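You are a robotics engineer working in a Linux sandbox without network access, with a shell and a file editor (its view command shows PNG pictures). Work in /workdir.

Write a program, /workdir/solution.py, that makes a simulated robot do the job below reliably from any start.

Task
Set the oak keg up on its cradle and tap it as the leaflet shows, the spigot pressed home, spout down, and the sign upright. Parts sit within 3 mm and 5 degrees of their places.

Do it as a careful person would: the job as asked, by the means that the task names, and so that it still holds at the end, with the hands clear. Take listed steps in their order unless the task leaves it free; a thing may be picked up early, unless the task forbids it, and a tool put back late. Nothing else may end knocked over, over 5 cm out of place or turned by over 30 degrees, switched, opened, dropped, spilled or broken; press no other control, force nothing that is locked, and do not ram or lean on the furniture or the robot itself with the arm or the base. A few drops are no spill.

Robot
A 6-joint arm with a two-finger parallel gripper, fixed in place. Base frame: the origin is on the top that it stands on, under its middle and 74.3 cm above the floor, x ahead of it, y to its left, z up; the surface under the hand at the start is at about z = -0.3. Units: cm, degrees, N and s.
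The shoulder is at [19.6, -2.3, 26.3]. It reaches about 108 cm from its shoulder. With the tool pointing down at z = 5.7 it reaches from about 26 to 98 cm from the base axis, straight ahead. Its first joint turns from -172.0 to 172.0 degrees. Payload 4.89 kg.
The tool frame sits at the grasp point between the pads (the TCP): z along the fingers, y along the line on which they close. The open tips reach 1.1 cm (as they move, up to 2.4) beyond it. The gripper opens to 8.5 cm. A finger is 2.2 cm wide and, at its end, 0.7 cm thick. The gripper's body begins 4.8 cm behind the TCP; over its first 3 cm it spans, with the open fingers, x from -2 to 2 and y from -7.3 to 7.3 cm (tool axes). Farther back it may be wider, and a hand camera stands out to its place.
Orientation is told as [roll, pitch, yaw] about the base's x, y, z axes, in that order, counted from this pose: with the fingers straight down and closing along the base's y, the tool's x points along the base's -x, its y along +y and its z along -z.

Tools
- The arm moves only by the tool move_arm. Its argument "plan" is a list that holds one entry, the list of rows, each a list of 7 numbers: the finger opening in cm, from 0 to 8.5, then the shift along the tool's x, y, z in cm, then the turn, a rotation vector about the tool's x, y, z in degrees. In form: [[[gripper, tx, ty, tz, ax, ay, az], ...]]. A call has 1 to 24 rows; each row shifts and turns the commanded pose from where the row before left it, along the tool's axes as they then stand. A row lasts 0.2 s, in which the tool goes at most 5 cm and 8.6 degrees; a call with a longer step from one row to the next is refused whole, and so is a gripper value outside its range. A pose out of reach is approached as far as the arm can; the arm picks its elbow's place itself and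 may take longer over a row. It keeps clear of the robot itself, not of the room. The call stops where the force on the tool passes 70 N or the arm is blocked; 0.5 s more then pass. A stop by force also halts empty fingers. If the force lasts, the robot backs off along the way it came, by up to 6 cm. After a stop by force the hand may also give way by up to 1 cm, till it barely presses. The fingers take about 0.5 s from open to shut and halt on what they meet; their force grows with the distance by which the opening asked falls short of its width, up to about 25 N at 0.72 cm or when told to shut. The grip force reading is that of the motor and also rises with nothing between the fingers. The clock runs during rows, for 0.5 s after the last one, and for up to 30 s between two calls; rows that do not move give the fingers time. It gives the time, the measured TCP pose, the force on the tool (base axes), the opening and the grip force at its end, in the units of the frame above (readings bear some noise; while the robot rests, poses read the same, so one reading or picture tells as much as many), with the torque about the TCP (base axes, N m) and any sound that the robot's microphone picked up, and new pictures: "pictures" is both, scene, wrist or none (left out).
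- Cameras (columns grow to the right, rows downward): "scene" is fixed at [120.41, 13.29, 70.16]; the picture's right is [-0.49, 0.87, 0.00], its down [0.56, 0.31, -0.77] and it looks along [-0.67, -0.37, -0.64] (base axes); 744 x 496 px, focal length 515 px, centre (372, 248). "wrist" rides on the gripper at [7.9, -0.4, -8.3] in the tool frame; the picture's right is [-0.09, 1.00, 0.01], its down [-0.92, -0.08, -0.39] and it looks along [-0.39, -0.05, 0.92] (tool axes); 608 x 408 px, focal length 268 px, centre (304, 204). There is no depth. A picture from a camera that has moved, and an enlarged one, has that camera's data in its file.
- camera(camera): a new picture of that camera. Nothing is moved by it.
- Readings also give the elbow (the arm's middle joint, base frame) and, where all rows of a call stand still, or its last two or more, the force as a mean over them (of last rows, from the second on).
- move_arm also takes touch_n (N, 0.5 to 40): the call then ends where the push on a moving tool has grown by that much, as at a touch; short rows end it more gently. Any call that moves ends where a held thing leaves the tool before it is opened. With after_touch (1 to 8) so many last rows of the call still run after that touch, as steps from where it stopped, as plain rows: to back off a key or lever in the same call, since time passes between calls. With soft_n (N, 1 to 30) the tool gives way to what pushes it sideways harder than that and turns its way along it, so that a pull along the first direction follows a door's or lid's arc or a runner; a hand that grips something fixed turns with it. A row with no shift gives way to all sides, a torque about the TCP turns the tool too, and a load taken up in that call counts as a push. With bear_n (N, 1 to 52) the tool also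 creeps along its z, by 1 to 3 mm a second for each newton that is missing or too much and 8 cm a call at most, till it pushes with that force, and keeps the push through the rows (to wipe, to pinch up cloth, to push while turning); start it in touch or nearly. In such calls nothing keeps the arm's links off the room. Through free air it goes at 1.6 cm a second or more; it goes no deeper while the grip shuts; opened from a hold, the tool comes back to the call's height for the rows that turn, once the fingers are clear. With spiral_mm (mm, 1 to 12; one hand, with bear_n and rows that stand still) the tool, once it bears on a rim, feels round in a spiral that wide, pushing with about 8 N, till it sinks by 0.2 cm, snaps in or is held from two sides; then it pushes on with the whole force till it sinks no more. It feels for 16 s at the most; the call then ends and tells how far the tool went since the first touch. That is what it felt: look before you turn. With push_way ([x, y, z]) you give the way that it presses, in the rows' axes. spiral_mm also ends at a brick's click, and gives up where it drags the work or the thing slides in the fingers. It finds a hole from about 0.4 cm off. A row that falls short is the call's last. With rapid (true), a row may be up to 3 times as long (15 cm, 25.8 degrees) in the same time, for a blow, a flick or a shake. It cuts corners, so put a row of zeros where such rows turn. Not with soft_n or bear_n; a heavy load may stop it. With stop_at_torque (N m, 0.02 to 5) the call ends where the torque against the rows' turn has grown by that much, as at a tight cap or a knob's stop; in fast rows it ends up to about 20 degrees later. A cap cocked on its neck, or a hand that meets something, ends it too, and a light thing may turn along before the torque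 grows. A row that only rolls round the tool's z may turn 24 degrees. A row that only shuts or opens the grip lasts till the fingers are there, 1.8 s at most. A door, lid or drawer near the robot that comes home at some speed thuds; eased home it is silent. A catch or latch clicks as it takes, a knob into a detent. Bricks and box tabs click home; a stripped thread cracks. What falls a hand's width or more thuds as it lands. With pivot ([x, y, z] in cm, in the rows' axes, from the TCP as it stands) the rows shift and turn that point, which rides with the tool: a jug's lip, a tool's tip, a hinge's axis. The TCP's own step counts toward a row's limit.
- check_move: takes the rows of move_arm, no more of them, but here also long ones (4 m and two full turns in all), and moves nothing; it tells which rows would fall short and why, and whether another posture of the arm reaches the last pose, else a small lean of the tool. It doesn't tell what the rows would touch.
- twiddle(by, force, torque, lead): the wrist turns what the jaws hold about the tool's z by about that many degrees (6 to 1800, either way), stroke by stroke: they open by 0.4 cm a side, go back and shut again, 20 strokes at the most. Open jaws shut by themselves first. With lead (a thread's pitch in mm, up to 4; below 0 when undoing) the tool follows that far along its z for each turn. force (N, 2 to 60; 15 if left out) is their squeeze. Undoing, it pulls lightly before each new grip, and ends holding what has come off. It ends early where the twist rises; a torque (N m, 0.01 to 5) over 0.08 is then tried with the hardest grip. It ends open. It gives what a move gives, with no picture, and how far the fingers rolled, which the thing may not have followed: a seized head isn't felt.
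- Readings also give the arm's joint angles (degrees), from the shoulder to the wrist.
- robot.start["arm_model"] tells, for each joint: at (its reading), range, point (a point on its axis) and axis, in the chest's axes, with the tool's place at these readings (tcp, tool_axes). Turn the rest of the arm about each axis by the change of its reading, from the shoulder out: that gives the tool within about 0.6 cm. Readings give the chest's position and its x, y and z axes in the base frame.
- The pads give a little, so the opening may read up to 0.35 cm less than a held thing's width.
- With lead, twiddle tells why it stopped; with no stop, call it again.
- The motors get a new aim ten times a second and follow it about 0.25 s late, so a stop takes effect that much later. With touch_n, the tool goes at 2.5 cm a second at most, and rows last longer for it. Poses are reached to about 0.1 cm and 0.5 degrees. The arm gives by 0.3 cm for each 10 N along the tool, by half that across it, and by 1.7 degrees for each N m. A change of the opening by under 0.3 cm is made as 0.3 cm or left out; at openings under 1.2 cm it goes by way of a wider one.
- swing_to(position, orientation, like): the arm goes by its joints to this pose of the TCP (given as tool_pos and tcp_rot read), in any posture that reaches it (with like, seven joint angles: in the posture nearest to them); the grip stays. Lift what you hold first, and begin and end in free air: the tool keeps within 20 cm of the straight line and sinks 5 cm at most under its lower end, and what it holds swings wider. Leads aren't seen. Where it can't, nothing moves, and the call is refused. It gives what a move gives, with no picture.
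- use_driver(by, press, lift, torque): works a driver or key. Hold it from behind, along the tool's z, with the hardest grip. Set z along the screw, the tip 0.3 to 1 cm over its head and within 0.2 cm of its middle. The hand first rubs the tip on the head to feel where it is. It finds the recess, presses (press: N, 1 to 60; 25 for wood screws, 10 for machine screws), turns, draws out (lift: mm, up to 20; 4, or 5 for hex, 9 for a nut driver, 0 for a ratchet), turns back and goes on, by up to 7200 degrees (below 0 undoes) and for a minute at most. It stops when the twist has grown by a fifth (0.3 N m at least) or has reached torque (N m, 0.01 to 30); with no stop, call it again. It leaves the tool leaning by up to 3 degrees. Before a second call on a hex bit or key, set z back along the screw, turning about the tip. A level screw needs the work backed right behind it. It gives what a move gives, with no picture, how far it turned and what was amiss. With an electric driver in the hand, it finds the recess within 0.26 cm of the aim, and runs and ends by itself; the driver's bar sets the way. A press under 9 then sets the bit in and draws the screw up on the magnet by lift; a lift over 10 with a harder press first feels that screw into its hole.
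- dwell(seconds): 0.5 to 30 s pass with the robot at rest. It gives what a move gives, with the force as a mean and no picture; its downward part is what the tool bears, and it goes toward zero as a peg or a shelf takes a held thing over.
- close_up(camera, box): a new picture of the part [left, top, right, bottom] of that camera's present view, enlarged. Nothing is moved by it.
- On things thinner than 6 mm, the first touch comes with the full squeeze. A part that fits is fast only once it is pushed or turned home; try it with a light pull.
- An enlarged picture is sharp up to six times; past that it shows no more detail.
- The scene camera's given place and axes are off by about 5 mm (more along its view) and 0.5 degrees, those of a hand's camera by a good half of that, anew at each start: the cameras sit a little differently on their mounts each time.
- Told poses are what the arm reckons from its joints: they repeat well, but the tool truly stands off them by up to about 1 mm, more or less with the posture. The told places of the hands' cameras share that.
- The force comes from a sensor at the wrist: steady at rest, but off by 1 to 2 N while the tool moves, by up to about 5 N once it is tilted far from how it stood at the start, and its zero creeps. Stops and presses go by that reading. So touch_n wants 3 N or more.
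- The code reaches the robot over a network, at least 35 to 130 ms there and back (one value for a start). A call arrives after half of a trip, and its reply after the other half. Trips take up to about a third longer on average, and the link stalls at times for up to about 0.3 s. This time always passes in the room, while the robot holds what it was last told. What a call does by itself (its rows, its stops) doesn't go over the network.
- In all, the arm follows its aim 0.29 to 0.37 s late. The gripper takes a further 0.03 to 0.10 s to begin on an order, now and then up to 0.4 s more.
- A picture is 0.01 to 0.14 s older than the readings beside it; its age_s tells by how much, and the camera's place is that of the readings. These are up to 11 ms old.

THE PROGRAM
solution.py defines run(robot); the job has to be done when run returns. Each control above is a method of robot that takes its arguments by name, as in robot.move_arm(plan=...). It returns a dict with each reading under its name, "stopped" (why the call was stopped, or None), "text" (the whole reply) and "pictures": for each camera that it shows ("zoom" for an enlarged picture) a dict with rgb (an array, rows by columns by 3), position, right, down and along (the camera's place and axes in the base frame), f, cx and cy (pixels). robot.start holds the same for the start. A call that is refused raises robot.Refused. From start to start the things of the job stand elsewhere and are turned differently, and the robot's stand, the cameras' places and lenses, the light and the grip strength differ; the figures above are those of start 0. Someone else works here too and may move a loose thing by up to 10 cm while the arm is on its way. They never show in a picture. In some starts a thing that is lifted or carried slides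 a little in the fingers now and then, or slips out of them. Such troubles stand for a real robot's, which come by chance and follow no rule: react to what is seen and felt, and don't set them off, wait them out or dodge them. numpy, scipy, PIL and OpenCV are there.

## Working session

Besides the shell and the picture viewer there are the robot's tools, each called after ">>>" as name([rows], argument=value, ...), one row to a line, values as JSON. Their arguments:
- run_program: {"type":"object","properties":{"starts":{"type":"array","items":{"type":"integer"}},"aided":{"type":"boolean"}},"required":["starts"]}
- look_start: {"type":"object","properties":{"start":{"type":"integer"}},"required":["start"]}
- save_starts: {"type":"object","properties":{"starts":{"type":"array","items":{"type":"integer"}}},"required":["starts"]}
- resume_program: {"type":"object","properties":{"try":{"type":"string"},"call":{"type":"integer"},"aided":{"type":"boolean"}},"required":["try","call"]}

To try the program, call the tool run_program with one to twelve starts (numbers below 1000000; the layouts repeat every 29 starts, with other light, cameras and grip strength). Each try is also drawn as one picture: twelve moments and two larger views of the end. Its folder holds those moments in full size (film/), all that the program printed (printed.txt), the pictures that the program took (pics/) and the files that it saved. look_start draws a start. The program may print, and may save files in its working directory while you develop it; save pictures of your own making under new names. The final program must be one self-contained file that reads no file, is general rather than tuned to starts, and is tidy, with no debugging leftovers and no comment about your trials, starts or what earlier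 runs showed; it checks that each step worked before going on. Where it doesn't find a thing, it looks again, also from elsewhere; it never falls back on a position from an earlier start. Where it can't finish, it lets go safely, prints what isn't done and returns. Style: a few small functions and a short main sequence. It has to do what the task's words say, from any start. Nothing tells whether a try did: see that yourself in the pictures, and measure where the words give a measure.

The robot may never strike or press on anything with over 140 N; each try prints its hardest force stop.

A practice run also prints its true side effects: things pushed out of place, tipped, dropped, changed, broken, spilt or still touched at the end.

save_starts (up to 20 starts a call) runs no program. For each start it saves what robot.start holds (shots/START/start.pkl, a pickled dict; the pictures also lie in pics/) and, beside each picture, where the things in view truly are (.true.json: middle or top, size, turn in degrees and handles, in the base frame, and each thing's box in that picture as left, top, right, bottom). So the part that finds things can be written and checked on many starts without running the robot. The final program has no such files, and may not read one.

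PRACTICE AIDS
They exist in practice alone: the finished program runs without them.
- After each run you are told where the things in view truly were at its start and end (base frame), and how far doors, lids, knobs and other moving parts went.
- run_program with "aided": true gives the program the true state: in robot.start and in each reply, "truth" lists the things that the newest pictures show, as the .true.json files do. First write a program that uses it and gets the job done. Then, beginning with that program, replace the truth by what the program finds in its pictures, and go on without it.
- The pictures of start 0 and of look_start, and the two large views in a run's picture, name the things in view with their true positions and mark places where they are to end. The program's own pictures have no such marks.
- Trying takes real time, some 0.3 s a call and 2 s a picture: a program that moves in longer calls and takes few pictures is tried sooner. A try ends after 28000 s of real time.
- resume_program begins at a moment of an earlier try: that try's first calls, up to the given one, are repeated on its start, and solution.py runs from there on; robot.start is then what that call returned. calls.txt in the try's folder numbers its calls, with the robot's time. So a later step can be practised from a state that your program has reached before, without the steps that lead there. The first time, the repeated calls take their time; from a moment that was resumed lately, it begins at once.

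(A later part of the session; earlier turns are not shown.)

>>> run_program(starts=[7], aided=true)

```text
start 7: the program ran to its end; ended at 421 s after 357 calls; force stops 0; side effects: none; picture: runs/010_start7/film.png
truly, at the start (base frame, cm): cradle rail middle [29.4, -33.0, 1.2], turned -10.0 degrees; cradle saddle middle [52.7, -13.6, 1.8], turned -161.0 degrees; cradle rail middle [32.2, -13.6, 1.2], turned -169.0 degrees; cradle saddle middle [20.1, -59.2, 1.8], turned 159.0 degrees; small oak keg middle [74.1, -36.0, 6.8], turned 175.0 degrees; spigot handle middle [26.1, -53.6, 1.2], turned 57.0 degrees; wooden bung middle [60.1, -47.6, 0.5], turned 97.0 degrees; vent peg middle [6.5, -35.7, 0.9], turned 52.0 degrees; copper drip dish middle [75.5, -17.3, 0.4], turned -75.0 degrees; chalk sign middle [10.0, -40.3, 2.2], turned 175.0 degrees; wooden spigot middle [31.1, -46.4, 2.2], turned 175.0 degrees
truly, at the end (base frame, cm): cradle rail middle [45.0, -34.2, 1.9], turned -96.0 degrees; cradle saddle middle [48.8, -38.8, 3.7], turned 175.0 degrees; cradle rail middle [53.3, -35.0, 1.9], turned -96.0 degrees; cradle saddle middle [49.5, -30.5, 3.7], turned -5.0 degrees; small oak keg middle [49.1, -34.7, 10.5], turned 175.0 degrees; spigot handle middle [26.1, -53.6, 1.2], turned 57.0 degrees; wooden bung middle [60.1, -47.6, 0.5], turned 97.0 degrees; vent peg middle [6.5, -35.7, 0.9], turned 52.0 degrees; copper drip dish middle [83.5, -17.1, 0.4], turned -77.0 degrees; chalk sign middle [10.0, -40.3, 2.2], turned 175.0 degrees; wooden spigot middle [31.1, -46.4, 2.2], turned 175.0 degrees; keg leaflet middle [52.9, -63.4, 12.2], turned 167.0 degrees
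Traceback (most recent call last):
  File "solution.py", line 1162, in run
    try: _run(_rec)
         ~~~~^^^^^^
  File "solution.py", line 1130, in run
    grip, hold, take, put = plan_transfer(bench, thing, base.pose @ seat, way)
    ^^^^^^^^^^^^^^^^^^^^^
TypeError: cannot unpack non-iterable NoneType object

real 328 s, robot 271 s, cpu 60
```

```bash
cd /workdir && cat runs/010*/log.txt | cut -c1-330
```

```text
[28] DBG calib 6 [-0.076 -0.467 -0.235  0.265 -0.033  0.475  0.052 -0.055 -0.11   0.124 -0.169] 0.9496435745655505 0.93219799177336
[79] DBG calib 9 [-0.007 -0.024  0.021 -0.046 -0.     0.489  0.057 -0.076 -0.109  0.095 -0.129] 2.1189342728308302 0.9321263765951592
[87] DBG keg 0.8102026658019367
[95] DBG found rack [0.33 0.05 0.04 0.03] 0.89 [ 26.25 -43.84   0.61] 0.5
[103] DBG found stand [0.29 0.03 0.03 0.02] 0.84 [ 10.   -40.34  -0.  ] 1.3
[111] DBG found rail [0.43 0.35 0.08 0.08] 0.89 [ 32.27 -13.61   1.16] 0.3
[119] DBG found rail [0.35 0.08 0.07 0.06] 0.8 [ 29.37 -32.98   1.22] 0.5
[127] DBG found saddle [0.34 0.34 0.04 0.03] 0.87 [ 52.69 -13.62   1.92] 0.3
[135] DBG found saddle [0.34 0.04 0.03 0.01] 0.79 [ 20.11 -59.21   1.98] 0.4
[143] DBG found spigot [0.3  0.04 0.02 0.01] 0.96 [ 31.13 -46.4    2.22] 3.2
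[152] DBG found dish [0.38 0.01 0.01 0.01] 0.92 [ 75.52 -17.29   0.42] 0.0
[160] DBG found bung [0.44 0.02 0.01 0.01] 0.94 [ 60.16 -47.55   0.56] 0.2
[168] DBG found peg [0.4  0.06 0.02 0.02] 0.94 [  6.51 -35.68   0.97] 0.8
[176] DBG found sign [0.3  0.05 0.04 0.02] 0.83 [  9.94 -40.35   2.19] 0.4
[184] DBG found handle [0.32 0.24 0.23 0.22] 0.95 [ 26.12 -53.66   1.28] 0.7
[188] DBG before rail [ 0.    0.02  0.02 -0.11  0.06  0.04] 0.88 lean 20
[191] DBG grip 1.31 1.3049769272332228 [-0.44 -1.78 -0.24] 41.7
[193] DBG hold [ 0.08  0.03 -0.04 -0.39 -0.4   0.04] 0.87
[196] DBG hold [ 0.   -0.04  0.    0.12 -0.15 -0.01] 0.88
[196] DBG base [ 0.01  0.    0.02  0.1   0.01 -0.02] 0.97
[197] DBG over [ 0.01  0.01  1.1   0.3  -0.16 -0.1 ] [-0.3 -0.9  0.4]
[198] DBG down [ 0.05  0.04 -0.02  0.3  -0.36 -0.1 ] [ 0.3 -0.8  1.2] [0.05, -0.05, 0.06] True
[199] DBG hold [-0.08  0.02  0.    0.01  0.59  0.05] 0.79
[203] DBG after [-0.1   0.1   0.02  0.67 -0.07  0.08] 0.85
[211] DBG inspected [-0.    0.04 -0.04  0.03 -0.12  0.04] 0.87
[215] DBG before rail [-0.02  0.03 -0.01 -0.    0.17  0.01] 0.87 lean 1
[218] DBG grip 1.31 1.3049769272332228 [-0.2  -0.42  0.63] 41.9
[220] DBG hold [-0.09  0.02 -0.05 -0.05  1.36 -0.1 ] 0.85
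[223] DBG hold [ 0.05 -0.01 -0.   -0.01 -0.73 -0.04] 0.86
[223] DBG base [-0.02 -0.02  0.02  0.07  0.03 -0.01] 0.71
[224] DBG over [ 0.05  0.01  1.14  0.01 -0.21  0.25] [-0.3 -0.4 -0.5]
[225] DBG down [ 0.08 -0.    0.53  0.01 -0.41  0.15] [-0.6  0.1  1.2] [0.0, 0.06, -0.06] True
[226] DBG hold [ 0.03 -0.01  0.    0.11 -0.11 -0.08] 0.83
[227]   STOP stopped in row 2: it sank and bears again, or is held from two sides; the commanded pose is now the measured one
[227] DBG spiral [-0.14 -0.02 -0.05  0.01  1.48 -0.23] [-2.5  -0.42  7.46] time_s: 272.2
tool_pos: [44.99, -34.32, 4.37]
tcp_rot: [0.0, 0.6, -95.1]
wrist_force: [0.1, -0.9, 0.1]
mean force: [-2.5, -0.42, 7.46]
torque: [0.11, -0.02, -0.01]
width: 1.31
finger_force: 42.5
joint angles: [-56.5, 30.3, 0.0, 120.9, 150.8, 89.6, 38.6]
elbow: [18.41, -17.51, 63.0]
joints allow a turn about the tool's z of: [130.0, -210.0]
the tool went since the first touch: [-0.06, 0.07, -0.53]

[231] DBG after [-0.1  -0.03  0.05 -0.02  0.38  0.04] 0.82
[239] DBG inspected [-0.11  0.01 -0.03 -0.12 -0.04  0.1 ] 0.9
[243] DBG before saddle [-0.   -0.01 -0.   -0.2   0.31 -0.15] 0.93 lean 0
[246] DBG grip 1.31 1.3049769272332228 [-0.1  -0.71  0.4 ] 41.2
[248] DBG hold [ 0.06  0.03 -0.03  0.45 -0.48  0.2 ] 0.89
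[251] DBG hold [ 0.01 -0.07  0.02 -1.51 -0.06  0.31] 0.81
[251] DBG base [ 0.03  0.02  0.02  0.05  0.01 -0.03] 0.84
[252] DBG over [-0.04  0.01  3.02 -0.    0.22  0.13] [ 0.1 -0.5 -0.1]
[253] DBG down [-0.06  0.1   1.33 -0.    0.12  0.13] [ 0.  -0.4  0.8] [0.07, 0.06, -0.01] True
[254] DBG hold [-0.01  0.1   0.07  0.89 -0.37 -0.36] 0.8
[255]   STOP stopped in row 2: it sank and bears again, or is held from two sides; the commanded pose is now the measured one
[255] DBG spiral [ 0.07  0.02  0.08  0.59 -0.05 -0.03] [-0.3   0.52  6.25] time_s: 305.4
tool_pos: [48.6, -38.8, 4.47]
tcp_rot: [0.9, 0.9, 174.8]
wrist_force: [0.2, -0.3, 0.2]
mean force: [-0.3, 0.52, 6.25]
torque: [0.04, 0.03, -0.01]
width: 1.28
finger_force: 41.7
joint angles: [-55.8, 34.6, 0.0, 112.4, 148.2, 89.9, 129.3]
elbow: [20.1, -19.61, 61.31]
joints allow a turn about the tool's z of: [40.0, -300.0]
the tool went since the first touch: [-0.16, 0.21, -1.3]
chest
[259] DBG after [ 0.09 -0.03 -0.07  0.5   0.17 -0.01] 0.94
[267] DBG inspected [ 0.14 -0.02  0.08  0.24 -0.12  0.07] 0.83
[271] DBG before saddle [ 0.02  0.    0.02  0.06  0.12 -0.03] 0.88 lean 0
[274] DBG grip 1.28 1.3049769272332228 [-0.04 -0.21  0.2 ] 41.8
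[276] DBG hold [ 0.01  0.   -0.09 -0.31  0.11 -0.01] 0.87
[280] DBG hold [0.01 0.03 0.   0.15 0.02 0.03] 0.84
[280] DBG base [ 0.02 -0.    0.01  0.08  0.   -0.03] 0.73
[281] DBG over [-0.01 -0.02  2.95  0.24 -0.03 -0.04] [ 0.2  0.1 -0.2]
[282] DBG down [-0.01 -0.02  1.25  0.24 -0.03 -0.04] [-0.1 -0.8  0.2] [0.11, 0.02, -0.01] True
[283] DBG hold [ 0.    0.02  0.04 -0.07 -0.14 -0.03] 0.89
[284]   STOP stopped in row 2: it sank and bears again, or is held from two sides; the commanded pose is now the measured one
[284] DBG spiral [-0.02 -0.04  0.09 -0.42 -0.17 -0.07] [-0.65  0.18  4.81] time_s: 344.1
tool_pos: [49.57, -30.45, 4.54]
tcp_rot: [0.0, -0.1, 174.6]
wrist_force: [0.2, 0.1, 0.5]
mean force: [-0.65, 0.18, 4.81]
torque: [-0.01, -0.03, 0.01]
width: 1.28
finger_force: 41.4
joint angles: [-49.5, 31.0, 0.0, 119.0, 150.0, 90.1, 135.8]
elbow: [20.8, -16.21, 62.71]
joints allow a turn about the tool's z of: [40.0, -310.0]
the tool went since the first touch: [0.05, 0.0, -1.12]
ch
[288] DBG after [-0.08 -0.04 -0.03  0.02  0.22 -0.16] 0.94
[296] DBG inspected [-0.02 -0.04  0.08  0.29  0.01 -0.02] 0.83
[300] DBG before dish [-0.13 -0.28  0.   -0.    0.    0.  ] 0.03 lean 0
[303] DBG grip 0.0 4.474206607656764 [ 0.28 -0.39  0.05] 33.1
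[306] DBG hold [-0.    0.01 -0.   -0.03 -0.03 -0.  ] 0.01
[310] DBG hold [ 0.13 -0.15  0.08  1.05  1.65 -0.04] 0.15
[310] DBG base [ 0.01 -0.01  0.    0.08  0.01 -0.03] 0.88
[311] DBG over [ 0.04 -0.01  1.16  0.07  0.03 -0.1 ] [ 0.  -0.4  0.1]
[312] DBG down [ 0.03 -0.08 -0.65 -0.03  0.13 -0.1 ] [ 0.1 -0.4  0. ] [0.06, 0.02, -0.02] False
[314] DBG hold [ 0.04  0.01  0.1  -0.21  1.42 -0.01] 0.33
[318] DBG after [-0.47 -0.19 -0.27 -3.81  3.44 -0.03] 0.27
[327] DBG inspected [-0.27 -0.15 -0.8  -4.34  3.29  0.6 ] 0.15
[331] DBG before keg [ 0.04 -0.   -0.05  0.05  0.01 -0.06] 0.91 lean 1
[334] DBG grip 3.68 3.7285055063806367 [ 0.83 -0.47  0.27] 41.6
[337] DBG hold [-0.01  0.03  0.08  0.04  0.51 -0.  ] 0.91
[341] DBG hold [ 0.01  0.   -0.05  0.08 -0.47 -0.04] 0.9
[341] DBG base [0.01 0.03 0.02 0.   0.01 0.04] 0.89
[342] DBG over [ 0.12 -0.06  2.23 -0.04  0.01  0.03] [ 0.5  0.1 -4.8]
[343] DBG down [ 0.07 -0.03 -0.07 -0.04  0.01  0.03] [ 0.2 -0.1 -4.9] [0.0, 0.03, -0.01] True
[345] DBG hold [ 0.01  0.03  0.05  0.05 -0.3   0.02] 0.88
[349] DBG after [ 0.04 -0.01 -0.1   0.19  0.08  0.05] 0.91
[357] DBG inspected [ 0.02  0.   -0.03 -0.03 -0.11  0.03] 0.81
[357] Traceback (most recent call last):
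  File "solution.py", line 1162, in run
    try: _run(_rec)
         ~~~~^^^^^^
  File "solution.py", line 1130, in run
    grip, hold, take, put = plan_transfer(bench, thing, base.pose @ seat, way)
    ^^^^^^^^^^^^^^^^^^^^^
TypeError: cannot unpack non-iterable NoneType object

[357] real 328 s, robot 271 s, cpu 60
```

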